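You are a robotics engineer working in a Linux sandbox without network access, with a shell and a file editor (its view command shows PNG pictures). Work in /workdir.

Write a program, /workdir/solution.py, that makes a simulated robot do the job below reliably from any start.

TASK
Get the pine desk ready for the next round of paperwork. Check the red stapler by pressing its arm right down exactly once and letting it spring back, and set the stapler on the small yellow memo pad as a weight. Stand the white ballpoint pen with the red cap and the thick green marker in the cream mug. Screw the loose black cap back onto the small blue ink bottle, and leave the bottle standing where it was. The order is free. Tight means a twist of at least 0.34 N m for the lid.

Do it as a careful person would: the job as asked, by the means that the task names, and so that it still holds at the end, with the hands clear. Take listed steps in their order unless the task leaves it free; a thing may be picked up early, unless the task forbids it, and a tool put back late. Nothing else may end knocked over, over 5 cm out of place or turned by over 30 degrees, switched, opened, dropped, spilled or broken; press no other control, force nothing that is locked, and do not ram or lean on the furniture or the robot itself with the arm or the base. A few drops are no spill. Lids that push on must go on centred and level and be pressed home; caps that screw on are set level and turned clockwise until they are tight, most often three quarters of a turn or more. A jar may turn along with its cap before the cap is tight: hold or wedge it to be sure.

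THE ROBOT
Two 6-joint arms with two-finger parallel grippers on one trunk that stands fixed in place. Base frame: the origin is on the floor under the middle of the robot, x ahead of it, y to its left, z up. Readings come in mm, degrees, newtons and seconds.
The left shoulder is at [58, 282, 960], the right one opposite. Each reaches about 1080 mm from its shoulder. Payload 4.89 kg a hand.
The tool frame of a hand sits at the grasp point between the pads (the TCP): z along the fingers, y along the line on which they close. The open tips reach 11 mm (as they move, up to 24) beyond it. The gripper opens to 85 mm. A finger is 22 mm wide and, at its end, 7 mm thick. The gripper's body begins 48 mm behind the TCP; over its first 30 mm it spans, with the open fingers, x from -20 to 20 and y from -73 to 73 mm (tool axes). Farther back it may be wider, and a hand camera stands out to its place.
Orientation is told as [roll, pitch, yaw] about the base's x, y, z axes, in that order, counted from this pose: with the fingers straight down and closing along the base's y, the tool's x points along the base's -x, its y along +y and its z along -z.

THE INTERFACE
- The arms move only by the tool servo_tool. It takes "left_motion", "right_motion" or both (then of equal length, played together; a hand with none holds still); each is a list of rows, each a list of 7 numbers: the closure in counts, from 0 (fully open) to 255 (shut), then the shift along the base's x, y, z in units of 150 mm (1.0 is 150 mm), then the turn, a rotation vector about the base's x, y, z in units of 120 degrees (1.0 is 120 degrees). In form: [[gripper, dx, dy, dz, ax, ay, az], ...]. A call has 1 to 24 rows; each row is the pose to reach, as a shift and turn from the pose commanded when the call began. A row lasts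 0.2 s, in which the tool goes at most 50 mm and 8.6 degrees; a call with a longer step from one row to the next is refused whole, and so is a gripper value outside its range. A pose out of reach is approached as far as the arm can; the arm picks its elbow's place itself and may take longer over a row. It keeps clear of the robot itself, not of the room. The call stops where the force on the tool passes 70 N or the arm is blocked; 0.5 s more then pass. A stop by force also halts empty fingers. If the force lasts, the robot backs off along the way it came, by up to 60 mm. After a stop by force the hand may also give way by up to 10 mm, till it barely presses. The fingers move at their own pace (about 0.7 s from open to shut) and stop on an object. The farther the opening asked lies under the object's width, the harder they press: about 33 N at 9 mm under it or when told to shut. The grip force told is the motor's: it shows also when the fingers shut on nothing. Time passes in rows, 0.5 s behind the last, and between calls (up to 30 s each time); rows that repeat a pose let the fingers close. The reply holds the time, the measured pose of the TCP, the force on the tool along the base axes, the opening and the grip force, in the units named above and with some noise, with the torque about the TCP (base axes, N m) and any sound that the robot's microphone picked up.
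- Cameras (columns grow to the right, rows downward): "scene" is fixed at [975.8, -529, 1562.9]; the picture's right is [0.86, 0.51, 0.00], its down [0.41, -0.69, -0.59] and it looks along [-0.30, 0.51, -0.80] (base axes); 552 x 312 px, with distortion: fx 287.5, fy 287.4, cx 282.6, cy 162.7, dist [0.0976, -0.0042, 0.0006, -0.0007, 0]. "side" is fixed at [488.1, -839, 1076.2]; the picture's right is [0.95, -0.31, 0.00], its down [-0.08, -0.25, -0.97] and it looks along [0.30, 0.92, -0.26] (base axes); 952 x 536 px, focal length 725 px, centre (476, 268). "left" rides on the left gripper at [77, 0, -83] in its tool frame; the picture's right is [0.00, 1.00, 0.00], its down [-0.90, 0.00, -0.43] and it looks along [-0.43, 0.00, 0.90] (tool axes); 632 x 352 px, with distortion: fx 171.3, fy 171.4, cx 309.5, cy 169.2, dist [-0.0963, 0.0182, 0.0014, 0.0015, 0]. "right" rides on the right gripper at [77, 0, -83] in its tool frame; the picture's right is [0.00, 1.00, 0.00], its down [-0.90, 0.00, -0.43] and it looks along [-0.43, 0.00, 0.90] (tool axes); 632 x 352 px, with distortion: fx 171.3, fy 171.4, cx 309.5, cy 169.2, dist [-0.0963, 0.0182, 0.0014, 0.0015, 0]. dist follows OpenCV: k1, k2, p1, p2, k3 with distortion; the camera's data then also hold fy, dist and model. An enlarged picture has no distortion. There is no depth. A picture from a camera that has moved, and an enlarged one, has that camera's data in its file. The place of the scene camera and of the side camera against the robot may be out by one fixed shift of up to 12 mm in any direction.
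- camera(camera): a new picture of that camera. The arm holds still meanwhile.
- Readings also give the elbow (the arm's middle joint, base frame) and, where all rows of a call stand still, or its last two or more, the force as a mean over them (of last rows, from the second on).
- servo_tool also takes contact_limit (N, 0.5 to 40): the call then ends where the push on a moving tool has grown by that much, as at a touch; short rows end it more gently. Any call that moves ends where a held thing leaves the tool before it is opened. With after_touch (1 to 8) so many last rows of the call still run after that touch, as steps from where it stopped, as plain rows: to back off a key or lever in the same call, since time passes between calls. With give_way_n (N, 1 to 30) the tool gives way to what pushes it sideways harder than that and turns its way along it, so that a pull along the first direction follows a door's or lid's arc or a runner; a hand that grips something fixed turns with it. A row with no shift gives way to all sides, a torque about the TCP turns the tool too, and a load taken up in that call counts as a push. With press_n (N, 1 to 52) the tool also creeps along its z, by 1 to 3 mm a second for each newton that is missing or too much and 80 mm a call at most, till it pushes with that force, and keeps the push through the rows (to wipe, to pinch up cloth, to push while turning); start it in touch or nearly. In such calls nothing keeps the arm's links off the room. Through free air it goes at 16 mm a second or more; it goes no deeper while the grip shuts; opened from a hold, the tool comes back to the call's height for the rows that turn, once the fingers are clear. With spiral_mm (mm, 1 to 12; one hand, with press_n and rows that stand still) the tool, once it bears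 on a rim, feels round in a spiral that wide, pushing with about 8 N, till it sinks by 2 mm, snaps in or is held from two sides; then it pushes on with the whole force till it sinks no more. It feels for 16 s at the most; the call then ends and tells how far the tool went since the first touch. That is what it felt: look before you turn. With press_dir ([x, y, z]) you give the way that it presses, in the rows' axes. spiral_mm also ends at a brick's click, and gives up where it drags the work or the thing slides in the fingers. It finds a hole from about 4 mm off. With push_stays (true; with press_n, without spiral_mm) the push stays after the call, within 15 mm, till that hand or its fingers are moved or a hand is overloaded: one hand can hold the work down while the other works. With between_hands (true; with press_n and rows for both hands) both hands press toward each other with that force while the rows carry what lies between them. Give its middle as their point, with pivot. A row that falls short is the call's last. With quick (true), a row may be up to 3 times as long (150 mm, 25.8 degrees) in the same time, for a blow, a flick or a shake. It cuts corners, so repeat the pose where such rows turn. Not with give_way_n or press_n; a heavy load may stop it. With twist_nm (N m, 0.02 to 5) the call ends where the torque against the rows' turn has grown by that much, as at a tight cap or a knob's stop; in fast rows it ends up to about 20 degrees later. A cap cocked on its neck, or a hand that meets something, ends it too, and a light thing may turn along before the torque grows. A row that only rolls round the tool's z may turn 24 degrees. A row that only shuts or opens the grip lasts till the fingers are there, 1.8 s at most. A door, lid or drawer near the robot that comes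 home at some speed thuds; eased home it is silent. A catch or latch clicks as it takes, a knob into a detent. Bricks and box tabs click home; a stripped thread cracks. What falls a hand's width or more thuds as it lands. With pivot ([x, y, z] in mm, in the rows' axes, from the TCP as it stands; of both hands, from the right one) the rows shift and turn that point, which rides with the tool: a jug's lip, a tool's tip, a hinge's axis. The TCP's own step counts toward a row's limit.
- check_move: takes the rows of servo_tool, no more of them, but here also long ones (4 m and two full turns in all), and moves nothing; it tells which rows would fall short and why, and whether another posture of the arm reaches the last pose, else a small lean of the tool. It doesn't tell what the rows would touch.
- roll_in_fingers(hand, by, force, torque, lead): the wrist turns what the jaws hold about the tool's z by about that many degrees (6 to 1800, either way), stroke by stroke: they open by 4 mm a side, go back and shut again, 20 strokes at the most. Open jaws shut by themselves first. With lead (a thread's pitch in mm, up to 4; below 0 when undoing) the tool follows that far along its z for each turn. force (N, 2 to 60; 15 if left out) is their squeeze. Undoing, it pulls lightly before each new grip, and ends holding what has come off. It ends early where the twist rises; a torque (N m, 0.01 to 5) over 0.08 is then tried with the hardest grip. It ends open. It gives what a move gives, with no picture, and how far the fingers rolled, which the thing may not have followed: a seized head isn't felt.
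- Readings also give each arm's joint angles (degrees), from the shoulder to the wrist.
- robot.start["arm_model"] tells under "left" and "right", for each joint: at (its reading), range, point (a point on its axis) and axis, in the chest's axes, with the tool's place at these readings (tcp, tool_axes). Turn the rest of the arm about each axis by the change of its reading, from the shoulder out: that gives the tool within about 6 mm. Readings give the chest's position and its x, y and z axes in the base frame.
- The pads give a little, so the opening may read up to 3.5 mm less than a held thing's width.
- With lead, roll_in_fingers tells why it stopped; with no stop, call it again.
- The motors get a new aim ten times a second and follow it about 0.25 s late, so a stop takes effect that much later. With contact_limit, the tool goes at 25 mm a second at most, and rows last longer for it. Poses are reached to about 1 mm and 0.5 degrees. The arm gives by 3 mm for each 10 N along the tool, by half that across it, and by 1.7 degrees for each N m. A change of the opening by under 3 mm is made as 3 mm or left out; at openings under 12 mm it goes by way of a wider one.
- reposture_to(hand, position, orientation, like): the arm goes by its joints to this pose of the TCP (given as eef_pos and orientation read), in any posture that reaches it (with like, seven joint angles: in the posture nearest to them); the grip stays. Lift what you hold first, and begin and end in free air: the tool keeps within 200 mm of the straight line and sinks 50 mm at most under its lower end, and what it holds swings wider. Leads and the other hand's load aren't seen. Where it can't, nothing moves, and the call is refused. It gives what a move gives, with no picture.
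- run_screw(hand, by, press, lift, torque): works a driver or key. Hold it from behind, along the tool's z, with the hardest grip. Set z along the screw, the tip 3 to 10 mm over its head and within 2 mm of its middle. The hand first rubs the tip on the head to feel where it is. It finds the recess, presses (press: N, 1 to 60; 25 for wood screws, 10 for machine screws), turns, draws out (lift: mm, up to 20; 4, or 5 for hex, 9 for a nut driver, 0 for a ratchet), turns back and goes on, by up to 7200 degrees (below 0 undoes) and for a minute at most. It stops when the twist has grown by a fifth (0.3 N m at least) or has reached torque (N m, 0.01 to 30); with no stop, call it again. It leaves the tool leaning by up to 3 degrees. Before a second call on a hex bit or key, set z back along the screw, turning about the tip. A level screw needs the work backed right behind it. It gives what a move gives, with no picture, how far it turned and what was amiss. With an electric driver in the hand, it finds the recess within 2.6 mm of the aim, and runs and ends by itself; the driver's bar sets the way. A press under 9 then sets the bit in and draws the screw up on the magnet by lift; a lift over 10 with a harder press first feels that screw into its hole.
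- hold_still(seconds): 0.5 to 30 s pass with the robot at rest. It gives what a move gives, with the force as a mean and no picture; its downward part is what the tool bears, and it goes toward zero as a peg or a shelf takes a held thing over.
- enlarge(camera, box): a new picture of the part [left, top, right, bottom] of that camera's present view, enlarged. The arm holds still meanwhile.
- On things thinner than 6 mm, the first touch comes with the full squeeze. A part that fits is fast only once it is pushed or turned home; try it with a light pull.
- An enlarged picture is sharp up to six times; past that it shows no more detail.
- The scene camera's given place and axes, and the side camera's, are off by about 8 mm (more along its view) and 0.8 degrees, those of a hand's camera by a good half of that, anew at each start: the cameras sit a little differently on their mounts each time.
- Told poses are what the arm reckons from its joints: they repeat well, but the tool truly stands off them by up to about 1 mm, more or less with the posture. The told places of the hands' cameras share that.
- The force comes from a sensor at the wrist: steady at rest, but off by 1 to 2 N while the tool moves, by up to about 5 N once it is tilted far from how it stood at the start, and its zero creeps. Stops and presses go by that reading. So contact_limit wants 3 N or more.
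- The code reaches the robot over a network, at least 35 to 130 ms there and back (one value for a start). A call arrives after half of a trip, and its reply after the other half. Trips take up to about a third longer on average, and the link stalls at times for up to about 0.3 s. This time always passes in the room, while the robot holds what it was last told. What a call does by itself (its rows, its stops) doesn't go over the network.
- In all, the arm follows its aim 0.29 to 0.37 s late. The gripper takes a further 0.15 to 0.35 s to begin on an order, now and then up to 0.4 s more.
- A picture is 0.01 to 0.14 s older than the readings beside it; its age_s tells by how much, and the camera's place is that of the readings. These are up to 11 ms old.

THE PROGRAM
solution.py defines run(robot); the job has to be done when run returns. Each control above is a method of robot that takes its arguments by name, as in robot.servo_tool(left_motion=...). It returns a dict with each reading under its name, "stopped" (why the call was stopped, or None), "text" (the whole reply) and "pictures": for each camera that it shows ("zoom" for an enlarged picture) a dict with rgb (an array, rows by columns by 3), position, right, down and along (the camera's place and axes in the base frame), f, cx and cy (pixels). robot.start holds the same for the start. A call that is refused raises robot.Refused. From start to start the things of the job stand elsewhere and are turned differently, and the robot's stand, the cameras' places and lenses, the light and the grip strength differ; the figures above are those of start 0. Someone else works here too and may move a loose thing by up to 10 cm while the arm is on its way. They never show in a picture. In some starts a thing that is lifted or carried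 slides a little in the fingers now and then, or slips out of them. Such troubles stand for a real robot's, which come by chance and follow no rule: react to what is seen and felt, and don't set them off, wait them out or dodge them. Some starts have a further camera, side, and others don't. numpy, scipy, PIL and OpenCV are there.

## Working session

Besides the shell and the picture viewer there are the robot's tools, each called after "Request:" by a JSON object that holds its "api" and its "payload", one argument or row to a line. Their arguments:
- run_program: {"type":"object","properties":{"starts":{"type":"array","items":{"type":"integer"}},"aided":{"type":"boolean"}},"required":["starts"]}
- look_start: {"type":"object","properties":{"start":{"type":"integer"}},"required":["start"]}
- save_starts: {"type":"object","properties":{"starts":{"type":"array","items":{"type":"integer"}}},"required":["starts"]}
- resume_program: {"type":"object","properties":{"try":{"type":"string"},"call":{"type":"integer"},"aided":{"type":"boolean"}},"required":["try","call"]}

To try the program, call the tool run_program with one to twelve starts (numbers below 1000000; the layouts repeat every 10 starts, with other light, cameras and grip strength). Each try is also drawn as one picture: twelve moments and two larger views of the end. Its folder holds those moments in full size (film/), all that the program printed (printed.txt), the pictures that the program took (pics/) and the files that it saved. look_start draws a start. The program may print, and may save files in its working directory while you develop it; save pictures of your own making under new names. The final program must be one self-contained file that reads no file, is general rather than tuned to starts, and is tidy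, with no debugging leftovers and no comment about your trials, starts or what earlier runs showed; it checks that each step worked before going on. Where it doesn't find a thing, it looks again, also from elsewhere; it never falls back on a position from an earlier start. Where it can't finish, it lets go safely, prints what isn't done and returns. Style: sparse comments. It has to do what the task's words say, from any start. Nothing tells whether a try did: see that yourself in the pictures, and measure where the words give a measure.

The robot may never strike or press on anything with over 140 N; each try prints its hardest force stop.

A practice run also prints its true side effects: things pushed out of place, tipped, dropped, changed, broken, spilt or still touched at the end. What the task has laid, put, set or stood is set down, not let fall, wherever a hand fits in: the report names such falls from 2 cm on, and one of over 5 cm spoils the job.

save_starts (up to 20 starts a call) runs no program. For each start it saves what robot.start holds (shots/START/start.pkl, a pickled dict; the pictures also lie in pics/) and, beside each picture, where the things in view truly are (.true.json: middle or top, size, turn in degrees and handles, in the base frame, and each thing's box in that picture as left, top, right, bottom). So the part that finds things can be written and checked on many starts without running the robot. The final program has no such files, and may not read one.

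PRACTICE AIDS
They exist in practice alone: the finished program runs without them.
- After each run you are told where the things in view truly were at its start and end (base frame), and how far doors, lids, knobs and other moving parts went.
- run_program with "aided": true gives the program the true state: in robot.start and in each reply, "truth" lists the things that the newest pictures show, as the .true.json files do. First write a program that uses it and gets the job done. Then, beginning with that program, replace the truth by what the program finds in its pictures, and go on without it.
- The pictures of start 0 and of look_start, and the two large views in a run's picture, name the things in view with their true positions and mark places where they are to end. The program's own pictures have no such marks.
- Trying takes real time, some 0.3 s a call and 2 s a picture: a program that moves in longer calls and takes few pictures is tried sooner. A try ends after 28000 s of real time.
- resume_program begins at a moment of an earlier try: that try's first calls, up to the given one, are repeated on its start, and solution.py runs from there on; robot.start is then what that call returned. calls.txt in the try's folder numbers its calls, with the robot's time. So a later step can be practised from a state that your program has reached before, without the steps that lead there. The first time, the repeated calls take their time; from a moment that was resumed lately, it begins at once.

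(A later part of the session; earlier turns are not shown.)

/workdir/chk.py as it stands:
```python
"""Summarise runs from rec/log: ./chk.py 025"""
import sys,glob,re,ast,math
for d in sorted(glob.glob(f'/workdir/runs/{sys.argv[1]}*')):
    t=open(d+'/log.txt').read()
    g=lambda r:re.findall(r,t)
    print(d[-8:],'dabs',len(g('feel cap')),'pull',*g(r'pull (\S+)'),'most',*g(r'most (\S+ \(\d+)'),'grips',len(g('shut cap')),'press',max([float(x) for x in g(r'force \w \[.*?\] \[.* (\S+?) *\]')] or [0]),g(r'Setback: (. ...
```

Request:
{"api": "run_program", "payload": {
  "starts": [15,16,21],
  "aided": true
}}

```text
start 15: the program ran to its end; ended at 205 s after 123 calls; force stops 0; side effects: none; picture: runs/030_start15/film.png
truly, at the start (base frame, mm): stapler arm middle [848.0, 122.0, 789.0], turned to -0.0 degrees (shut 0.0, open 7.0); stapler middle [854.0, 123.0, 770.0], turned -85.0 degrees; memo pad middle [859.0, 294.0, 757.0], turned -85.0 degrees; ballpoint pen middle [754.0, 5.0, 757.0], turned 95.0 degrees; mug top [812.0, -82.0, 760.0], turned -85.0 degrees; marker middle [940.0, -311.0, 760.0], turned 173.0 degrees; ink bottle middle [723.0, 398.0, 779.0], turned -110.0 degrees; mug middle [813.0, -99.0, 800.0], turned -85.0 degrees; lid middle [733.0, 243.0, 758.0], turned -85.0 degrees; green phone stand back rest middle [955.0, 390.0, 803.0], turned to 27.0 degrees (shut 10.0, open 84.0); green phone stand middle [956.0, 390.0, 760.0], turned -85.0 degrees; keyboard control key middle [1004.0, 339.0, 773.0], slid to -0.0 (shut 0.0, open 3.0); keyboard shift key middle [1025.0, 338.0, 773.0], slid to -0.0 (shut 0.0, open 3.0); keyboard z key middle [1027.0, 307.0, 773.0], slid to -0.0 (shut 0.0, open 3.0); keyboard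 x key middle [1029.0, 288.0, 773.0], slid to -0.0 (shut 0.0, open 3.0); keyboard c key middle [1031.0, 269.0, 773.0], slid to -0.0 (shut 0.0, open 3.0)
truly, at the end (base frame, mm): stapler arm middle [848.0, 122.0, 789.0], turned to -0.0 degrees (shut 0.0, open 7.0); stapler middle [854.0, 123.0, 770.0], turned -85.0 degrees; memo pad middle [859.0, 294.0, 757.0], turned -85.0 degrees; ballpoint pen middle [754.0, 5.0, 757.0], turned 95.0 degrees; mug top [812.0, -82.0, 760.0], turned -85.0 degrees; marker middle [940.0, -311.0, 760.0], turned 173.0 degrees; ink bottle middle [775.0, 317.0, 779.0], turned -110.0 degrees; lid middle [775.0, 317.0, 804.0], turned 78.0 degrees
truly, parts that move: stapler arm turns from 0 (shut) to 7 (open) degrees: -0 at the start, -0 to -0 on the way, -0 at the end; green phone stand back rest turns from 10 (shut) to 84 (open) degrees: 27 at the start, 27 to 27 on the way, 27 at the end; keyboard control key slides from 0 (shut) to 3 (open) mm: -0 at the start, -0 to -0 on the way, -0 at the end; keyboard shift key slides from 0 (shut) to 3 (open) mm: -0 at the start, -0 to -0 on the way, -0 at the end; keyboard z key slides from 0 (shut) to 3 (open) mm: -0 at the start, -0 to -0 on the way, -0 at the end; keyboard x key slides from 0 (shut) to 3 (open) mm: -0 at the start, -0 to -0 on the way, -0 at the end; keyboard c key slides from 0 (shut) to 3 (open) mm: -0 at the start, -0 to -0 on the way, -0 at the end; pine desk right first drawer slides from 0 (shut) to 400 (open) mm: 0 at the start, 0 to 0 on the way, 0 at the end

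start 16: the program ran to its end; ended at 279 s after 166 calls; force stops 0; side effects: ink bottle n1 was pushed out of place; picture: runs/030_start16/film.png
truly, at the start (base frame, mm): stapler arm middle [907.0, -30.0, 782.0], turned to -0.0 degrees (shut 0.0, open 7.0); stapler middle [913.0, -30.0, 763.0], turned -94.0 degrees; memo pad middle [946.0, 138.0, 750.0], turned -94.0 degrees; ballpoint pen middle [794.0, -130.0, 751.0], turned 86.0 degrees; mug top [837.0, -225.0, 753.0], turned -94.0 degrees; marker middle [885.0, -394.0, 753.0], turned -126.0 degrees; ink bottle middle [946.0, 352.0, 772.0], turned -72.0 degrees; mug middle [836.0, -243.0, 793.0], turned -94.0 degrees; lid middle [813.0, 108.0, 751.0], turned -94.0 degrees
truly, at the end (base frame, mm): stapler arm middle [907.0, -30.0, 782.0], turned to -0.0 degrees (shut 0.0, open 7.0); stapler middle [913.0, -30.0, 763.0], turned -94.0 degrees; memo pad middle [946.0, 138.0, 750.0], turned -94.0 degrees; ballpoint pen middle [794.0, -130.0, 751.0], turned 86.0 degrees; mug top [837.0, -225.0, 753.0], turned -94.0 degrees; marker middle [885.0, -394.0, 753.0], turned -126.0 degrees; ink bottle middle [814.0, 107.0, 772.0], turned -30.0 degrees; mug middle [836.0, -243.0, 793.0], turned -94.0 degrees
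truly, parts that move: stapler arm turns from 0 (shut) to 7 (open) degrees: -0 at the start, -0 to -0 on the way, -0 at the end; blue phone stand back rest turns from 10 (shut) to 84 (open) degrees: 27 at the start, 27 to 27 on the way, 27 at the end; mouse left button slides from 0 (shut) to 2 (open) mm: -0 at the start, -0 to -0 on the way, -0 at the end; mouse right button slides from 0 (shut) to 2 (open) mm: -0 at the start, -0 to -0 on the way, -0 at the end; memo holder jaw turns from 0 (shut) to 25 (open) degrees: -0 at the start, -0 to -0 on the way, -0 at the end; keyboard number pad zero key slides from 0 (shut) to 3 (open) mm: -0 at the start, -0 to -0 on the way, -0 at the end; keyboard number pad three key slides from 0 (shut) to 3 (open) mm: -0 at the start, -0 to -0 on the way, -0 at the end; keyboard number pad two key slides from 0 (shut) to 3 (open) mm: -0 at the start, -0 to -0 on the way, -0 at the end
Setback: the cap did not catch the thread
Setback: found no way to take the cap

start 21: the program ran to its end; ended at 234 s after 135 calls; force stops 0; side effects: ink bottle n1 was pushed out of place; picture: runs/030_start21/film.png
truly, at the start (base frame, mm): stapler arm middle [856.0, -113.0, 779.0], turned to -0.0 degrees (shut 0.0, open 7.0); stapler middle [862.0, -113.0, 759.0], turned -97.0 degrees; memo pad middle [902.0, 53.0, 746.0], turned -97.0 degrees; ballpoint pen middle [740.0, -209.0, 747.0], turned 83.0 degrees; mug top [779.0, -305.0, 749.0], turned -97.0 degrees; marker middle [841.0, -496.0, 750.0], turned 117.0 degrees; ink bottle middle [935.0, 262.0, 769.0], turned -4.0 degrees; mug middle [777.0, -323.0, 790.0], turned -97.0 degrees; blue phone stand back rest middle [962.0, -412.0, 793.0], turned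 to 27.0 degrees (shut 10.0, open 84.0); blue phone stand middle [962.0, -412.0, 749.0], turned -112.0 degrees; keyboard number pad zero key middle [1011.0, -280.0, 762.0], slid to -0.0 (shut 0.0, open 3.0); keyboard right key middle [1015.0, -245.0, 762.0], slid to -0.0 (shut 0.0, open 3.0); keyboard down key middle [1018.0, -227.0, 762.0], slid to -0.0 (shut 0.0, open 3.0); keyboard number pad three key middle [1026.0, -320.0, 762.0], slid to -0.0 (shut 0.0, open 3.0); keyboard number pad two key middle [1028.0, -301.0, 762.0], slid to -0.0 (shut 0.0, open 3.0); keyboard number pad one key middle [1030.0, -282.0, 762.0], slid to -0.0 (shut 0.0, open 3.0)
truly, at the end (base frame, mm): stapler arm middle [856.0, -113.0, 779.0], turned to -0.0 degrees (shut 0.0, open 7.0); stapler middle [862.0, -113.0, 759.0], turned -97.0 degrees; memo pad middle [902.0, 53.0, 746.0], turned -97.0 degrees; ballpoint pen middle [740.0, -209.0, 747.0], turned 83.0 degrees; mug top [779.0, -305.0, 749.0], turned -97.0 degrees; marker middle [841.0, -496.0, 750.0], turned 117.0 degrees; ink bottle middle [769.0, 29.0, 769.0], turned 14.0 degrees; mug middle [777.0, -323.0, 790.0], turned -97.0 degrees
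truly, parts that move: stapler arm turns from 0 (shut) to 7 (open) degrees: -0 at the start, -0 to -0 on the way, -0 at the end; blue phone stand back rest turns from 10 (shut) to 84 (open) degrees: 27 at the start, 27 to 27 on the way, 27 at the end; keyboard number pad zero key slides from 0 (shut) to 3 (open) mm: -0 at the start, -0 to -0 on the way, -0 at the end; keyboard right key slides from 0 (shut) to 3 (open) mm: -0 at the start, -0 to -0 on the way, -0 at the end; keyboard down key slides from 0 (shut) to 3 (open) mm: -0 at the start, -0 to -0 on the way, -0 at the end; keyboard number pad three key slides from 0 (shut) to 3 (open) mm: -0 at the start, -0 to -0 on the way, -0 at the end; keyboard number pad two key slides from 0 (shut) to 3 (open) mm: -0 at the start, -0 to -0 on the way, -0 at the end; keyboard number pad one key slides from 0 (shut) to 3 (open) mm: -0 at the start, -0 to -0 on the way, -0 at the end
Setback: the cap did not catch the thread
```

```bash
cd /workdir && python3 chk.py 030; ./ev 030 "EVENT|TW" 230 14
```

```text
_start15 dabs 5 pull 0.83/0.66 0.64/0.67 most 0.58 (24 grips 4 press 0 [] []
_start16 dabs 4 pull 0.82/0.68 0.62/0.62 most 0.57 (25 grips 4 press 0 ['the cap did not catch the thread', 'found no way to take the cap'] []
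_start21 dabs 3 pull 0.84/0.66 0.71/0.64 most 0.52 (27 grips 4 press 0 ['the cap did not catch the thread'] []
== 030_start15
[115 190] TW most 0.58 (24.8, 25.2) 10@-82,-110 9@-92,-110 5@-102,-110 6@-112,-110 10@-122,-110 14@-132,-110 12@-142,-110 12@-152,-110 27@-160,-111 32@-163,-111 50@-166,-111 52@-169,-111 58@-172,-111
== 030_start21
[46 95] EVENT moved ink bottle [935, 263, 797] [-167. -234. -16.] yaw 20 tilt 0 last seen 45
[127 220] TW most 0.52 (27, 26.7) 6@-172,15 4@179,15 4@169,15 1@159,15 4@149,15 9@139,15 7@129,15 14@120,14 22@110,14 31@108,14 39@105,14 48@102,14 52@99,14
== 030_start16
[48 95] EVENT moved ink bottle [946, 351, 800] [-133. -244. -15.] yaw 50 tilt 0 last seen 47
[158 265] TW most 0.57 (25, 24.7) 2@-133,-31 2@-143,-31 2@-153,-31 4@-163,-31 1@-173,-31 3@177,-31 -3@167,-31 0@158,-31 22@148,-31 32@145,-31 41@142,-31 49@139,-31 57@136,-31
```

```bash
cd /workdir && ls && cat mk && wc -l src/*.py && cat src/6_job.py
```

```text
M.pkl
__pycache__
chk.py
dev
ed.py
ev
lg
mk
mont
off.py
pics
runs
shots
solution.py
src
src_v1
src_v2
start0
t1.py
t10.py
t11.py
t12.py
t2.py
t3.py
t4.py
t5.py
t6.py
t7.py
t8.py
t9.py
truth.py
v
#!/bin/bash
cd /workdir; cat src/*.py dev/shim.py dev/wrap.py $@ > solution.py; python3 -m py_compile solution.py
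  202 src/1_arm.py
  154 src/2_view.py
  205 src/3_things.py
   94 src/4_desk.py
  292 src/5_hands.py
  327 src/6_job.py
 1274 total


TRIES = 6
SNUG, TIGHT_ENOUGH, TIGHT = 0.18, 0.38, 0.52
CAP_SEAT, CAP_PLAY = 48.0, 0.8
STROKE, TIGHTENING_STROKE = 110.0, 60.0
STAPLER_NOSE = np.array([-59.0, 0.0, 54.0])
PEN_LEAN = 22.0


def any_turn(place, toll):
    """Targets for a round thing, at this toll for each degree that it ends turned by."""
    return [(toll * abs(yaw), Pose(place, turn(UP, yaw))) for yaw in range(-180, 180, 30)]


def arc(pose, centre, angle):
    return [swung(pose, centre, part) for part in np.linspace(0, angle, int(abs(angle) / 7.5) + 2)]


class Job(Hands):
    """The steps of the job and the checks of their results."""

    def __init__(self, robot):
        super().__init__(robot)
        self.failures = Failed, robot.Refused
        self.loose = set(SHAPES)
        self.bottle_home = None
        self.upset = self.capped = self.tight = self.pressed = self.checked = False

    def find(self, name):
        if name not in self.desk.things:
            raise Failed(f"the {name} is not in sight")
        return self.desk.things[name]

    def overhead(self, name):
        """An arm, the thing, and a pose from which that arm's camera looks down on it."""
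        thing = self.find(name)
        arm = min(self.arms, key=lambda arm: apart(arm.base, thing.p))
        R = attitude(bearing(thing.p - arm.base))
        return arm, thing, arm.drawn_in(Pose(thing.p + (height_of(name) + 190) * UP - R @ CAMERA, R))

    def carry(self, name, targets, support=None):
        arm = self.pick(self.find(name), targets)
        self.set_down(arm, self.landing(arm, targets), support)

    def station(self, toll, yaws, cost):
        """Have the bottle stand where cost(place, yaw) is low, moving it if that is worth the toll; returns the yaw."""
        bottle = self.find("bottle")
        if self.bottle_home is None:
            self.bottle_home = bottle.p
        options = [(0.2 * abs(yaw), bottle.p, yaw) for yaw in yaws]
        for spot in self.desk.spots():
            if self.desk.crowding(spheres_of("bottle", Pose(spot, bottle.R))[None], "bottle") == 0:
                options += [(toll + 0.2 * (apart(spot, bottle.p) + abs(yaw)), spot, yaw) for yaw in yaws]
        place, yaw = cheapest(options, cost, "work on the bottle")
        if place is not bottle.p:
            self.carry("bottle", any_turn(place, 1))
        return yaw

    def screw_cap(self):
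        if "cap" in self.desk.things or not self.capped:
            self.start_cap()
        self.tighten_cap()

    def start_cap(self):
        """Set the cap on the neck and start it on the thread with one hand."""
        def seat(grip, place, yaw):
            return compose(Pose(place + CAP_SEAT * UP, turn(UP, yaw)), grip)

        def cost(arm, grip, place, yaw):
            start = seat(grip, place, yaw)
            poses = [raised(start, 20), *arc(start, place, -STROKE)[::3]]
            return self.strain(arm, poses, 50.0, "bottle", "cap") + 0.1 * abs(arm.roll(poses[4]))

        def plan(bottle, grip, arms):
            options = [(0, arm, grip, bottle.p, yaw) for arm in arms for yaw in yaws]
            arm, *choice = cheapest(options, cost, "turn the cap")
            return arm, seat(*choice)

        self.loose.add("cap")
        cap = self.find("cap")
        upright, yaws = pinch("cap", 6 * UP, 0, 0, 1.5), range(-180, 180, 30)
        self.station(1000, yaws, lambda *at: min(cost(arm, upright, *at) for arm in self.arms))
        self.aim(self.find("bottle"), 30, lambda bottle: plan(bottle, upright, self.arms))
        bottle = self.find("bottle")
        arm = self.pick(cap, any_turn(bottle.p + CAP_SEAT * UP, 0))
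        _, pose = plan(bottle, arm.load.grip, [arm])
        self.travel(arm, raised(pose, 20))
        self.confirm(arm, bottle)
        self.capped = True
        self.seat_cap(arm, pose)
        self.catch_thread(arm)

    def seat_cap(self, arm, pose):
        """Dab the cap on the rim, each time where the neck most likely is, until it sinks over it."""
        def dab(shift):
            trial = Pose(pose.p + shift, pose.R)
            arm.move(raised(trial, 9))
            if not arm.feel(raised(trial, -10), step=2.0):
                raise Failed("the cap missed the bottle")
            return arm.measured.p - pose.p

        shifts = np.mgrid[-5:5.1:0.25, -5:5.1:0.25, :1].reshape(3, -1).T
        belief = (1 + (shifts ** 2).sum(1) / 5) ** -3
        near = cdist(shifts, shifts) < CAP_PLAY
        reached = dab(5 * pose.R[:, 1])  # well off centre, to feel the rim's height
        for _ in range(36):
            best = np.argmax(near @ belief)
            rim, reached = reached[2], dab(shifts[best])
            if reached[2] < rim - 2.5:
                return
            belief[np.hypot(*(shifts - reached)[:, :2].T) < CAP_PLAY] *= 0.1
            belief[near[best]] *= 0.7
        dab(0)

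    def catch_thread(self, arm):
        """Press and turn the cap. It is let go only if a light pull then brings the bottle along."""
        centre = carried(arm, arm.pose).p
        bottle = self.find("bottle")._replace(p=np.r_[centre[:2], self.desk.z])
        arm.move(*arc(raised(arm.pose, -7), centre, -STROKE))
        arm.move(raised(arm.pose, 19), step=4.0)
        view = self.glance(arm, bottle)
        if match(view, bottle) >= match(view, bottle._replace(p=bottle.p + 13 * UP)):
            raise Failed("the cap did not catch the thread")
        arm.feel(raised(arm.pose, -22), step=3.0)
        self.let_go(arm)
        self.loose.discard("cap")
        arm.move(arm.drawn_in(raised(arm.pose, 25)))

    def tighten_cap(self):
        """Hold the bottle with the right hand and tighten the cap with the left, the two leaning apart."""
        def poses(place, yaw):
            frame = Pose(place, turn(UP, yaw))
            return compose(frame, pinch("bottle", 16 * UP, 80, 45, 4)), compose(frame, pinch("cap", 49 * UP, -70, 35, 41))

        def cost(place, yaw):
            hold, twist = poses(place, yaw)
            return (self.strain(self.right, [hold, raised(hold, 70)], 64.0, "bottle")
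                    + self.strain(self.left, [raised(twist, 35), *arc(twist, place, -TIGHTENING_STROKE)[::3]], 52.0, "bottle"))

        yaw = self.station(60, range(-45, 46, 15), cost)
        self.right.opening = 64.0
        self.straddle(*self.aim(self.find("bottle"), 70, lambda bottle: (self.right, poses(bottle.p, yaw)[0])), 70, 64.0)
        self.shut_on(self.right, "bottle")
        bottle = self.find("bottle")
        self.right.load = Load(bottle, compose(inverse(bottle), self.right.pose), np.empty((0, 4)))
        self.straddle(self.left, poses(bottle.p, yaw)[1], 35, 44.0)
        self.wring(self.left, self.right, bottle.p)
        self.tight = True
        self.withdraw()

    def wring(self, arm, holder, centre):
        """Turn the cap home. The twist is read at the hand that holds the bottle, as a sensor at rest reads truer."""
        start, zero = arm.pose, holder.twist(centre, 3.0)
        most, turned, hard_steps = 0.0, TIGHTENING_STROKE, 0
        for _ in range(72):
            if turned == TIGHTENING_STROKE:
                arm.jaws(44.0)
                arm.move(start)
                self.capped = False
                self.shut_on(arm, "cap")
                self.capped, turned = True, 0.0
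            hard_steps += most > SNUG
            turned = min(turned + (3 if hard_steps else 10), TIGHTENING_STROKE)
            arm.move(swung(start, centre, -turned))
            most = max(most, holder.twist(centre) - zero)
            if most >= TIGHT or hard_steps == 10:
                break
        if most < TIGHT_ENOUGH:
            raise Failed("the cap does not get tight")

    def bottle_in_place(self):
        return self.bottle_home is None or apart(self.inspect(*self.overhead("bottle")).p, self.bottle_home) < 9

    def return_bottle(self):
        self.carry("bottle", any_turn(self.bottle_home, 3))

    def press_stapler(self):
        def plan(stapler):
            options = [(abs(tilt) + 0.3 * apart(stapler.p, arm.base), arm,
                        compose(stapler, backed(Pose(STAPLER_NOSE, attitude(yaw, tilt)), tip_reach(0))))
                       for arm in self.arms for yaw in (0, 180) for tilt in range(-24, 25, 8)]
            return cheapest(options, lambda arm, pose: 0.1 * abs(arm.roll(pose))
                            + self.strain(arm, [raised(pose, 20), raised(pose, -12)], 0.0, "stapler"), "press the stapler")

        if self.pressed:
            return
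        arm, top = self.aim(self.find("stapler"), 20, plan)
        stapler = self.find("stapler")
        arm.opening = 60.0
        self.travel(arm, raised(top, 20))
        arm.move(raised(top, 5))
        self.confirm(arm, stapler)
        arm.jaws(0.0)
        self.push_once(arm)
        arm.move(raised(top, 20), step=10.0)

    def push_once(self, arm):
        """Push the stapler's arm down, step by step, until it gives no more; then feel it follow the fingers up."""
        rest, start, touches = arm.force, arm.pose, []
        push, stalled = np.zeros(3), False
        while not stalled and np.linalg.norm(push) < 60 and arm.measured.p[2] > start.p[2] - 26:
            stopped = arm.follow([Pose(arm.pose.p + [*push[:2] / 8, -4.0], start.R)] * 2)
            push = arm.force - rest
            if push[2] > 3:
                touches.append(arm.measured.p)
                self.pressed |= touches[0][2] - touches[-1][2] > 8
                stalled = self.pressed and touches[-2][2] - touches[-1][2] < 0.5
            if stopped:
                break
        if not stalled:
            raise Failed("the stapler's arm did not come to its stop")
        arm.move(Pose(touches[0] - 4 * UP, start.R), step=10.0)
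        self.checked = arm.force[2] - rest[2] > 1.5

    def stapler_on_pad(self):
        if "stapler" not in self.loose:
            arm, stapler, pose = self.overhead("stapler")
            view = self.view_of(arm, stapler, pose)
            if stays(view, stapler) and stays(behind(view, stapler), self.find("pad")):
                return True
            self.loose |= {"stapler", "pad"}
            self.survey(self.loose)
        return False

    def weigh_pad(self):
        pad = self.inspect(*self.overhead("pad"))
        self.carry("stapler", [(60 * abs(heading(yaw)[0]), compose(pad, Pose(PAD_HEIGHT * UP, turn(UP, yaw))))
                               for yaw in range(0, 360, 30)], pad)
        self.loose -= {"stapler", "pad"}

    def in_mug(self, name):
        arm, mug, pose = self.overhead("mug")
        mug = self.inspect(arm, mug, pose)
        if name in self.loose and name in self.desk.things:
            return False
        for shift in [0, *(40 * heading(yaw) for yaw in (60, 180, 300))]:
            if leaning := standing(self.view_of(arm, mug, Pose(pose.p + shift, pose.R)), name, mug):
                self.desk.note(leaning)
                self.loose.discard(name)
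                return True
        self.loose.add(name)
        self.desk.lose(name)
        return False

    def stand_in_mug(self, name):
        """Take the pen or marker near one end and lower it, leaning, until it is on the mug's floor."""
        mug = self.find("mug")
        arm = self.pick(self.find(name))
        grip = arm.load.grip
        outward = -np.sign(grip.p[0]) * heading(0)
        tip = (outward * PEN_LENGTH / 2 + WIDTHS[name] / 2 * UP - grip.p) @ grip.R
        tilt = np.degrees(np.arccos(outward @ grip.R[:, 2])) - PEN_LEAN
        hover = MUG_HEIGHT + 15

        def cost(low):
            way = [raised(low, dz) for dz in np.linspace(0, hover, 5)]
            return self.snagged(low) + self.strain(arm, way, arm.width + 20, "mug")

        options = [(abs(side) + 0.1 * abs(yaw), Pose(mug.p + turn(UP, yaw) @ [-14, side, MUG_FLOOR] - R @ tip, R))
                   for yaw in range(-90, 91, 15) for side in (0, -9, 9, -16, 16) for R in [attitude(yaw, tilt)]]
        low, = cheapest(options, cost, "reach the mug")
        self.travel(arm, raised(low, hover))
        try:
            if arm.feel(low, 3.0, 5.0) and arm.pose.p[2] > low.p[2] + 25:
                raise Failed(f"the {name} did not go into the mug")
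            self.confirm(arm, mug)
        except Failed:
            self.snags.append(low)
            arm.move(raised(low, hover), step=15.0)
            raise
        self.desk.note(carried(arm, arm.pose))
        self.loose.discard(name)
        self.let_go(arm)
        arm.move(backed(arm.pose, 50), step=20.0)

    def withdraw(self):
        """Put back what is held and take both hands clear."""
        for arm in self.arms:
            if arm.rests():
                continue
            arm.jaws(arm.opening)
            if arm.load and abs(arm.width - WIDTHS[arm.load.origin.name]) > 4.5:
                self.desk.lose(arm.load.origin.name)
            elif arm.load and arm.load.origin.name not in self.desk.things:
                arm.move(arm.drawn_in(raised(arm.pose, 15)))
                self.set_down(arm, compose(arm.load.origin, arm.load.grip), hover=60)
            self.let_go(arm)
            arm.follow(arm.path(arm.pose, arm.drawn_in(raised(arm.pose, 60)), 20.0))
            self.park(arm)

    def achieve(self, holds, act):
        """Act until the check holds; after a failure, withdraw and look over the desk anew."""
        for left in range(TRIES, -1, -1):
            try:
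                if self.upset:
                    self.withdraw()
                    if self.surveys:
                        self.survey(self.loose)
                    self.upset = False
                if holds():
                    return True
                if left:
                    act()
            except self.failures as why:
                print(f"Setback: {why}")
                self.upset = True
        return False


def run(robot):
    job = Job(robot)
    goals = {
        "screw the cap tight": (lambda: job.tight, job.screw_cap),
        "leave the ink bottle where it was": (job.bottle_in_place, job.return_bottle),
        "check the stapler": (lambda: job.checked, job.press_stapler),
        "set the stapler on the memo pad": (job.stapler_on_pad, job.weigh_pad),
        "stand the marker in the mug": (lambda: job.in_mug("marker"), lambda: job.stand_in_mug("marker")),
        "stand the pen in the mug": (lambda: job.in_mug("pen"), lambda: job.stand_in_mug("pen")),
    }
    undone = list(goals)
    if job.achieve(lambda: job.surveys, job.get_bearings):
        for _ in range(2):  # the second round sees to it that everything still holds
            undone = [goal for goal, steps in goals.items() if not job.achieve(*steps)]
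    if not job.achieve(lambda: all(arm.rests() for arm in job.arms), job.withdraw):
        undone.append("take the hands clear")
    print("\n".join(f"Not done: {goal}" for goal in undone) or "The desk is ready.")
```

```bash
cd /workdir && cat src/1_arm.py src/5_hands.py
```

```text
"""Tidy the desk: cap the ink bottle, check and place the stapler, stand two pens in the mug.

Lengths are in mm and angles in degrees, in the base frame unless named otherwise.
"""
import copy
import functools
import itertools
from collections import namedtuple

import cv2
import numpy as np
from scipy import ndimage
from scipy.optimize import least_squares
from scipy.spatial import ConvexHull, cKDTree
from scipy.spatial.distance import cdist
from scipy.spatial.transform import Rotation

UP = np.array([0.0, 0.0, 1.0])
DOWN = np.diag([-1.0, 1.0, -1.0])
CAMERA = np.array([77.0, 0.0, -83.0])
CAMERA_AXES = np.array([[0.0, -0.903, -0.43], [1.0, 0.0, 0.0], [0.0, -0.43, 0.903]])
MAX_STRETCH = 803.0
MAX_ROLL = 165.0

Pose = namedtuple("Pose", "p R")


class Failed(Exception):
    """A step did not work out; it may be tried again after a new look."""


def unit(v):
    return np.asarray(v, float) / max(np.linalg.norm(v), 1e-9)


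def wrap(angle):
    return (angle + 180.0) % 360.0 - 180.0


def heading(yaw):
    return np.array([np.cos(np.radians(yaw)), np.sin(np.radians(yaw)), 0.0])


def bearing(v):
    return np.degrees(np.arctan2(v[1], v[0]))


def apart(a, b):
    return float(np.hypot(a[0] - b[0], a[1] - b[1]))


def turn(axis, angle):
    return cv2.Rodrigues(unit(axis) * np.radians(angle))[0]


def rotvec(R):
    return Rotation.from_matrix(R).as_rotvec(degrees=True)


def attitude(yaw, tilt=0.0):
    """Fingers down and tilted toward the heading yaw; the camera trails behind them."""
    return turn(UP, yaw) @ turn([0, 1, 0], -tilt) @ DOWN


def raised(pose, dz):
    return Pose(pose.p + UP * dz, pose.R)


def backed(pose, distance):
    return Pose(pose.p - distance * pose.R[:, 2], pose.R)


def swung(pose, centre, angle):
    Q = turn(UP, angle)
    return Pose(centre + Q @ (pose.p - centre), Q @ pose.R)


def compose(frame, local):
    return Pose(frame.p + frame.R @ local.p, frame.R @ local.R)


def inverse(pose):
    return Pose(-pose.p @ pose.R, pose.R.T)


def tip_reach(opening):
    return float(np.interp(opening, [0, 15, 30, 42, 60, 85], [23.7, 23.7, 23.2, 22.0, 18.4, 10.6]))


class Arm:
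    """One arm: its kinematics, the pose last commanded and the latest readings."""

    def __init__(self, robot, side):
        self.robot, self.side = robot, side
        self.sign = 1.0 if side == "left" else -1.0
        model = robot.start["arm_model"][side]
        points, axes = np.array(model["point"]), np.array(model["axis"])
        self.base = points[0] + robot.start["chest position"]
        self.offset = (points[5] - points[0]) @ axes[1]
        self.wrist_link = abs((points[6] - points[5]) @ axes[5])
        self.hand_length = abs((model["tcp"] - points[5]) @ axes[6])
        self.rest = Pose(np.array([520.0, 360.0 * self.sign, 1030.0]), attitude(0))
        self.read(robot.start)
        self.pose = self.measured
        self.opening = self.width
        self.load = None

    def read(self, reply):
        def get(name):
            return np.array(reply[f"{self.side}_{name}"], float)

        R = Rotation.from_euler("xyz", get("orientation"), degrees=True).as_matrix() @ DOWN
        self.measured = Pose(get("eef_pos"), R)
        self.force, self.moment, self.width = get("contact_force"), get("moment"), float(get("width"))

    def rests(self):
        return np.allclose(self.pose.p, self.rest.p)

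    def wrist(self, pose):
        """The wrist's centre, the normal of the arm's plane and the axis of the last but one joint."""
        centre = pose.p - self.hand_length * pose.R[:, 2]
        skew = np.degrees(np.arcsin(np.clip(self.offset / apart(centre, self.base), -1, 1)))
        normal = heading(bearing(centre - self.base) - skew + 90.0)
        return centre, normal, unit(np.cross(pose.R[:, 2], normal))

    def roll(self, pose):
        axis = self.wrist(pose)[2]
        return bearing([-axis @ pose.R[:, 0], -axis @ pose.R[:, 1]])

    def reaches(self, *poses):
        for pose in poses:
            centre, normal, axis = self.wrist(pose)
            stretch = np.linalg.norm(centre - self.wrist_link * axis - self.offset * normal - self.base)
            if not 300 < stretch < MAX_STRETCH or abs(self.roll(pose)) > MAX_ROLL or abs(normal @ pose.R[:, 2]) > 0.9:
                return False
        return True

    def drawn_in(self, pose):
        """The pose, pulled toward the shoulder as far as it takes to reach it."""
        inward = heading(bearing(self.base - pose.p))
        nearer = (Pose(pose.p + inward * pull, pose.R) for pull in range(0, 200, 10))
        return next(filter(self.reaches, nearer), pose)

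    def spheres(self, pose, opening):
        """Spheres (x, y, z, radius) that fill the hand, its wrist and what it carries."""
        tip, pad = tip_reach(opening), opening / 2
        finger = np.array([(6, pad + 4, tip - 5, 5), (-6, pad + 4, tip - 5, 5), (0, pad + 7, tip - 22, 11),
                           (0, pad + 16, tip - 48, 15), (0, 48, -62, 21), (0, 20, -70, 22)])
        body = [(0, 0, -125, 42), (0, 0, -190, 45), (-40, 0, -102, 26), (83, 0, -100, 22)]
        hand = np.vstack([finger, finger * [1, -1, 1, 1], body, *([self.load.spheres] if self.load else [])])
        hand[:, :3] = hand[:, :3] @ pose.R.T + pose.p
        centre, normal, axis = self.wrist(pose)
        links = np.cumsum([centre, -self.wrist_link * axis, -self.offset * normal], axis=0)
        return np.vstack([hand, np.c_[links, [58] * 3]])

    def path(self, start, end, step=45.0, swing=8.0):
        """Poses along a straight line, rolling the way round that the last joint allows."""
        z0, z1 = start.R[:, 2], end.R[:, 2]
        axis = np.cross(z0, z1)
        lean = bearing([z0 @ z1, np.linalg.norm(axis)])
        x = (turn(axis, lean) @ start.R).T @ end.R[:, 0]
        by_joint = self.roll(end) - self.roll(start)
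        spin = by_joint + wrap(-bearing(x) - by_joint)
        count = int(np.ceil(max(np.linalg.norm(end.p - start.p) / step, np.hypot(lean, spin) / swing, 1)))
        return [Pose(start.p + (end.p - start.p) * t, turn(axis, lean * t) @ turn(-z0, spin * t) @ start.R)
                for t in np.arange(1, count + 1) / count]

    def follow(self, poses, **limits):
        """Play the poses; returns why the motion was stopped, or None."""
        counts = float(np.clip(round(255 - 3 * self.opening), 0, 255))
        for first in range(0, len(poses), 24):
            part, start = poses[first:first + 24], self.pose
            rows = [[counts, *((q.p - start.p) / 150).tolist(), *(rotvec(q.R @ start.R.T) / 120).tolist()] for q in part]
            reply = self.robot.servo_tool(**{f"{self.side}_motion": rows}, **limits)
            self.read(reply)
            if reply["stopped"] or "out of reach" in reply["text"]:
                self.pose = self.measured
                return reply["stopped"] or "out of reach"
            self.pose = part[-1]
        return None

    def move(self, *goals, step=45.0, swing=8.0):
        legs = zip((self.pose, *goals), goals)
        stopped = self.follow([q for a, b in legs for q in self.path(a, b, step, swing)] + [goals[-1]])
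        if stopped:
            raise Failed(f"the {self.side} arm was stopped: {stopped}")

    def feel(self, goal, force=4.0, step=4.0):
        """Go slowly toward the goal; returns whether something was touched on the way."""
        stopped = self.follow(self.path(self.pose, goal, step), contact_limit=force)
        if stopped and "as much as was asked" not in stopped:
            raise Failed(f"the {self.side} arm was stopped: {stopped}")
        return bool(stopped)

    def jaws(self, opening):
        self.opening = opening
        self.follow([self.pose])

    def twist(self, centre, seconds=0.5):
        """The clockwise torque (N m) on the hand about the upright through the centre."""
        self.read(self.robot.hold_still(seconds=seconds))
        return -self.moment[2] - np.cross(self.measured.p - centre, self.force)[2] / 1000


SURVEY = ((810, 330, 1000, 10, 14), (790, 130, 1020, 0, 8), (810, -60, 1000, -10, 16),
          (830, 170, 975, 60, 15), (860, 330, 975, -65, 15))

# grip: the tool's pose in the frame of the thing, which was taken up at origin
Load = namedtuple("Load", "origin grip spheres")


def pinch(name, point, yaw, tilt, clearance):
    """The grip, in the thing's frame, that points at the point and keeps the fingertips so far above its foot."""
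    R, slant = attitude(yaw, tilt), np.radians(abs(tilt))
    back = tip_reach(WIDTHS[name]) + 11.0 * np.tan(slant) - (point[2] - clearance) / np.cos(slant)
    return Pose(point - back * R[:, 2], R)


def grips(name):
    """The ways to take the thing, each with its cost."""
    if name == "stapler":
        return [(abs(tilt), pinch(name, 38 * UP, yaw, tilt, 18.0)) for yaw in (0, 180) for tilt in range(-24, 49, 8)]
    if name == "bottle":
        return [(tilt, pinch(name, 18 * UP, yaw, tilt, 5.0)) for yaw in range(0, 360, 30) for tilt in (0, 12, 24, 36)]
    if name == "cap":
        return [(9 * tilt, pinch(name, 6 * UP, yaw, tilt, 1.5)) for yaw in range(0, 360, 30) for tilt in (0, 12, 24)]
    return [(2 * abs(tilt + 15), pinch(name, 48 * heading(yaw) + WIDTHS[name] / 2 * UP, yaw, tilt, 0.8))
            for yaw in (0, 180) for tilt in (0, -15, -30)]


def spheres_of(name, frame):
    points = solid(name).data
    points = points[::len(points) // 150 + 1]
    return np.c_[points @ frame.R.T + frame.p, [4.0] * len(points)]


def carried(arm, pose):
    """The arm's load as it lies when the hand is at the pose."""
    return Thing(arm.load.origin.name, *compose(pose, inverse(arm.load.grip)), 1.0)


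def cheapest(options, further_cost, what):
    """Of options (cost, *choice), the choice that costs least once its further cost is added."""
    least, best = np.inf, None
    for cost, *choice in sorted(options, key=lambda option: option[0]):
        if cost >= least:
            break
        cost += further_cost(*choice)
        if cost < least:
            least, best = cost, choice
    if best is None:
        raise Failed(f"found no way to {what}")
    return best


class Hands:
    """Both arms at the desk: looking, moving about, taking up and setting down."""

    def __init__(self, robot):
        self.arms = self.left, self.right = Arm(robot, "left"), Arm(robot, "right")
        self.cameras = {arm: Camera(robot, arm.side) for arm in self.arms}
        self.desk = Desk()
        self.surveys = 0
        self.snags, self.doubts = [], []

    def other(self, arm):
        return self.left if arm is self.right else self.right

    def strain(self, arm, poses, opening, *ignored):
        """The cost of having the hand at these poses; infinite where it cannot reach them."""
        if not arm.reaches(*poses):
            return np.inf
        spheres = np.array([arm.spheres(pose, opening) for pose in poses])
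        cost = self.desk.crowding(spheres, *ignored)
        other = self.other(arm)
        if other.load:
            mine, theirs = spheres.reshape(-1, 4), other.spheres(other.pose, other.width)
            theirs = theirs[theirs[:, 3] > 12]
            gaps = cdist(mine[:, :3], theirs[:, :3]) - mine[:, 3:] - theirs[:, 3]
            cost += 3 * squeeze(gaps.reshape(len(poses), -1))
        return cost

    def snagged(self, pose):
        """The cost of going again for a pose that could not be reached before."""
        return 300 * sum(np.allclose(pose.p, p, atol=5) and np.allclose(pose.R, R, atol=0.3) for p, R in self.snags)

    def park(self, arm):
        if not arm.rests():
            arm.move(*([arm.rest] if self.desk.clutter is None else self.route(arm, arm.rest)))

    def route(self, arm, goal):
        """Waypoints to the goal that keep clear of everything; a load goes round rather than over."""
        start = arm.pose
        across = heading(bearing(goal.p - start.p) + 90)

        def waypoints(lift, detour):
            level = min(start.p[2], goal.p[2]) + lift
            up, over = (arm.drawn_in(raised(end, max(level - end.p[2], 0))) for end in (start, goal))
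            between = [up, *arm.path(up, over)]
            middle = between[len(between) // 2]
            aside = [Pose(middle.p + detour * across, middle.R)] if detour else []
            return [up] * int(level > start.p[2]) + aside + [over] * int(level > goal.p[2]) + [goal]

        def cost(lift, detour):
            ends = waypoints(lift, detour)
            poses = [pose for a, b in zip([start, *ends], ends) for pose in arm.path(a, b, 18.0, 12.0)]
            spheres = np.array([arm.spheres(pose, arm.width) for pose in poses])
            return (self.strain(arm, poses, arm.width) + squeeze(spheres[..., 2] - spheres[..., 3] - self.desk.ceiling())
                    + (self.desk.brink(np.array([pose.p for pose in poses])) if arm.load else 0))

        toll = 1.0 if arm.load else 0.2
        options = [(toll * lift + 0.3 * abs(detour), lift, detour)
                   for lift in (0, 15, 35, 60, 90, 130, 180) for detour in (0, -50, 50, -110, 110)]
        return waypoints(*cheapest(options, cost, f"move the {arm.side} hand"))

    def travel(self, arm, goal):
        if not self.other(arm).load:
            self.park(self.other(arm))
        arm.move(*self.route(arm, goal), step=25.0 if arm.load else 40.0)

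    def tour(self, arm):
        """Pictures of the arm's half of the desk, from other places each time."""
        self.park(self.other(arm))
        if self.surveys:
            self.park(arm)
        arm.opening = 85.0
        outward = ((150, 210, 80) if arm is self.right else (0, -50, -100))[self.surveys % 3]
        views = []
        for x, y, z, yaw, tilt in SURVEY:
            arm.move(arm.drawn_in(Pose(np.array([x, arm.sign * (y + outward), z]), attitude(arm.sign * yaw, tilt))))
            views.append(self.cameras[arm].shoot())
        return views

    def take_stock(self, views, names):
        def seek(name, views, z):
            if thing := detect_across(views, name, z, things.get(name)):
                self.desk.note(thing)
            else:
                self.desk.lose(name)
            return thing

        things = self.desk.things
        for name in sorted(set(names) - {"pad"}):
            seek(name, views, self.desk.z)
        if "pad" in names:
            stapler = things.get("stapler")
            pad = seek("pad", [behind(view, stapler) for view in views] if stapler else views, self.desk.z)
            if pad and stapler and apart(pad.p, stapler.p) < 45:
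                seek("stapler", views, self.desk.z + PAD_HEIGHT)
        self.desk.chart(views)

    def get_bearings(self):
        """Look over the desk, feel its height and learn how each camera sits and sees."""
        tours = {arm: self.tour(arm) for arm in (self.right, self.left)}
        heights = []
        for arm, views in tours.items():
            gain = self.cameras[arm].gain = PINE / np.median(np.vstack([v.rgb[v.masks["pine"]] for v in views]), axis=0)
            for view in views:
                view.balance(gain)
            heights.append(calibrate(views, rough_height(views), felt=False)[1])
        self.desk.z = np.mean(heights)
        self.desk.chart(sum(tours.values(), []))
        self.desk.z = self.touch_desk(self.left)
        for arm, views in tours.items():
            self.cameras[arm].mount = calibrate(views, self.desk.z, felt=True)[0]
        self.take_stock(sum(tours.values(), []), SHAPES)
        self.surveys = 1

    def touch_desk(self, arm):
        options = [(0.2 * apart(spot, (800, 150)), Pose(spot + tip_reach(0) * UP, attitude(0))) for spot in self.desk.spots()]
        pose, = cheapest(options, lambda q: self.strain(arm, [q], 40.0), "touch the desk")
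        arm.opening = 0.0
        self.travel(arm, raised(pose, 25))
        if not arm.feel(raised(pose, -20), 3.0, 3.0):
            raise Failed("did not feel the desk")
        z = arm.measured.p[2] - tip_reach(0)
        arm.move(raised(arm.pose, 40))
        return z

    def survey(self, names):
        self.take_stock(self.tour(self.right) + self.tour(self.left), names)
        self.surveys += 1

    def view_of(self, arm, thing, pose):
        """A close picture of the thing, taken from as near the pose as leaves it clear of the fingers."""
        camera, points = self.cameras[arm], points_of(thing)

        def cost(stand):
            u, v = camera.slopes(stand, points).T
            if v.min() < -0.9 or v.max() > 0 or abs(u).max() > 1.2:
                return np.inf
            return self.strain(arm, [stand], arm.width)

        steps = range(-160, 161, 20)
        options = [(toll + np.linalg.norm(shift), Pose(pose.p + shift, R)) for toll, R in ((0, pose.R), (80, attitude(0, 15)))
                   for shift in itertools.product(steps, steps, (0, 30, 60, 100, 150))]
        self.travel(arm, *cheapest(options, cost, f"see the {thing.name}"))
        return camera.frame(arm.pose, points)

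    def inspect(self, arm, thing, pose):
        """Find the thing anew from close by, also if it has been moved a little."""
        found = detect(self.view_of(arm, thing, pose), thing.name, thing.p[2], thing)
        found = found or detect(self.cameras[arm].shoot(), thing.name, thing.p[2], thing)
        found = [new for new in found if apart(new.p, thing.p) < 130]
        if not found:
            self.desk.lose(thing.name)
            raise Failed(f"the {thing.name} is no longer where it was seen")
        self.desk.note(found[0])
        return found[0]

    def aim(self, thing, hover, plan):
        """Plan a pose at the thing and look from above it, until the look bears the plan out."""
        for _ in range(4):
            arm, pose = plan(thing)
            thing, old = self.inspect(arm, thing, raised(pose, hover)), thing
            if apart(thing.p, old.p) < 8:
                return plan(thing)
        raise Failed(f"the {thing.name} does not stay in one place")

    def glance(self, arm, thing):
        view = self.cameras[arm].frame(arm.pose, points_of(thing))
        return behind(view, carried(arm, arm.pose)) if arm.load else view

    def confirm(self, arm, thing):
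        """A last look before the hand acts on the thing. A doubt that a better look has dispelled is not raised again."""
        if not stays(self.glance(arm, thing), thing) and all(apart(thing.p, place) > 5 for place in self.doubts):
            self.doubts.append(thing.p)
            raise Failed(f"the {thing.name} is no longer under the hand")

    def straddle(self, arm, pose, hover, opening):
        """Lower the open fingers round a thing."""
        arm.opening = opening
        self.travel(arm, raised(pose, hover))
        if arm.feel(pose, step=5.0):
            if arm.pose.p[2] > pose.p[2] + 4:
                self.snags.append(pose)
                raise Failed(f"the {arm.side} hand met something on its way down")
            arm.move(raised(arm.pose, 1.5))

    def shut_on(self, arm, name):
        arm.jaws(0.0)
        if abs(arm.width - WIDTHS[name]) > 4.5:
            raise Failed(f"the fingers did not close on the {name}")

    def let_go(self, arm):
        arm.jaws(min(arm.width + 15, 85))
        arm.load = None

    def pick(self, thing, targets=()):
        """Take the thing up in a grip that also suits one of the targets (cost, pose); returns the arm."""
        name = thing.name
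        hover, opening = height_of(name) + 16, WIDTHS[name] + 22

        def plan(seen):
            def cost(arm, grip):
                pose = compose(seen, grip)
                onward = min((toll for toll, target in targets if arm.reaches(raised(compose(target, grip), 20))),
                             default=np.inf if targets else 0)
                return (onward + self.snagged(pose) + 0.1 * abs(arm.roll(pose))
                        + self.strain(arm, [pose, raised(pose, hover)], opening, name))

            options = [(toll + 0.3 * apart(seen.p, arm.base), arm, grip) for arm in self.arms for toll, grip in grips(name)]
            arm, grip = cheapest(options, cost, f"take the {name}")
            arm.opening = opening
            return arm, compose(seen, grip)

        arm, pose = self.aim(thing, hover, plan)
        self.straddle(arm, pose, hover, opening)
        self.confirm(arm, self.desk.things[name])
        self.shut_on(arm, name)
        thing = self.desk.things.pop(name)
        held = compose(inverse(arm.measured), thing)
        centred = Pose(held.p * [1, 0, 1], held.R)
        arm.load = Load(thing, inverse(centred), spheres_of(name, centred))
        arm.move(raised(arm.pose, 20), step=10.0)
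        return arm

    def landing(self, arm, targets):
        """The hand's pose that brings its load to the best of the targets."""
        options = [(toll, compose(target, arm.load.grip)) for toll, target in targets]
        options = [(toll + 0.1 * abs(arm.roll(pose) - arm.roll(arm.pose)), pose) for toll, pose in options]
        return cheapest(options, lambda pose: self.strain(arm, [pose, raised(pose, 20)], arm.width + 20, "pad"),
                        f"set the {arm.load.origin.name} down")[0]

    def set_down(self, arm, pose, support=None, hover=20):
        name = arm.load.origin.name
        self.travel(arm, arm.drawn_in(raised(pose, hover)))
        if support:
            self.confirm(arm, support)
        if not arm.feel(raised(pose, -6), step=3.0):
            raise Failed(f"found nothing to set the {name} on")
        self.desk.note(carried(arm, pose))
        self.let_go(arm)
        arm.move(arm.drawn_in(raised(arm.pose, height_of(name) + 16)))
```

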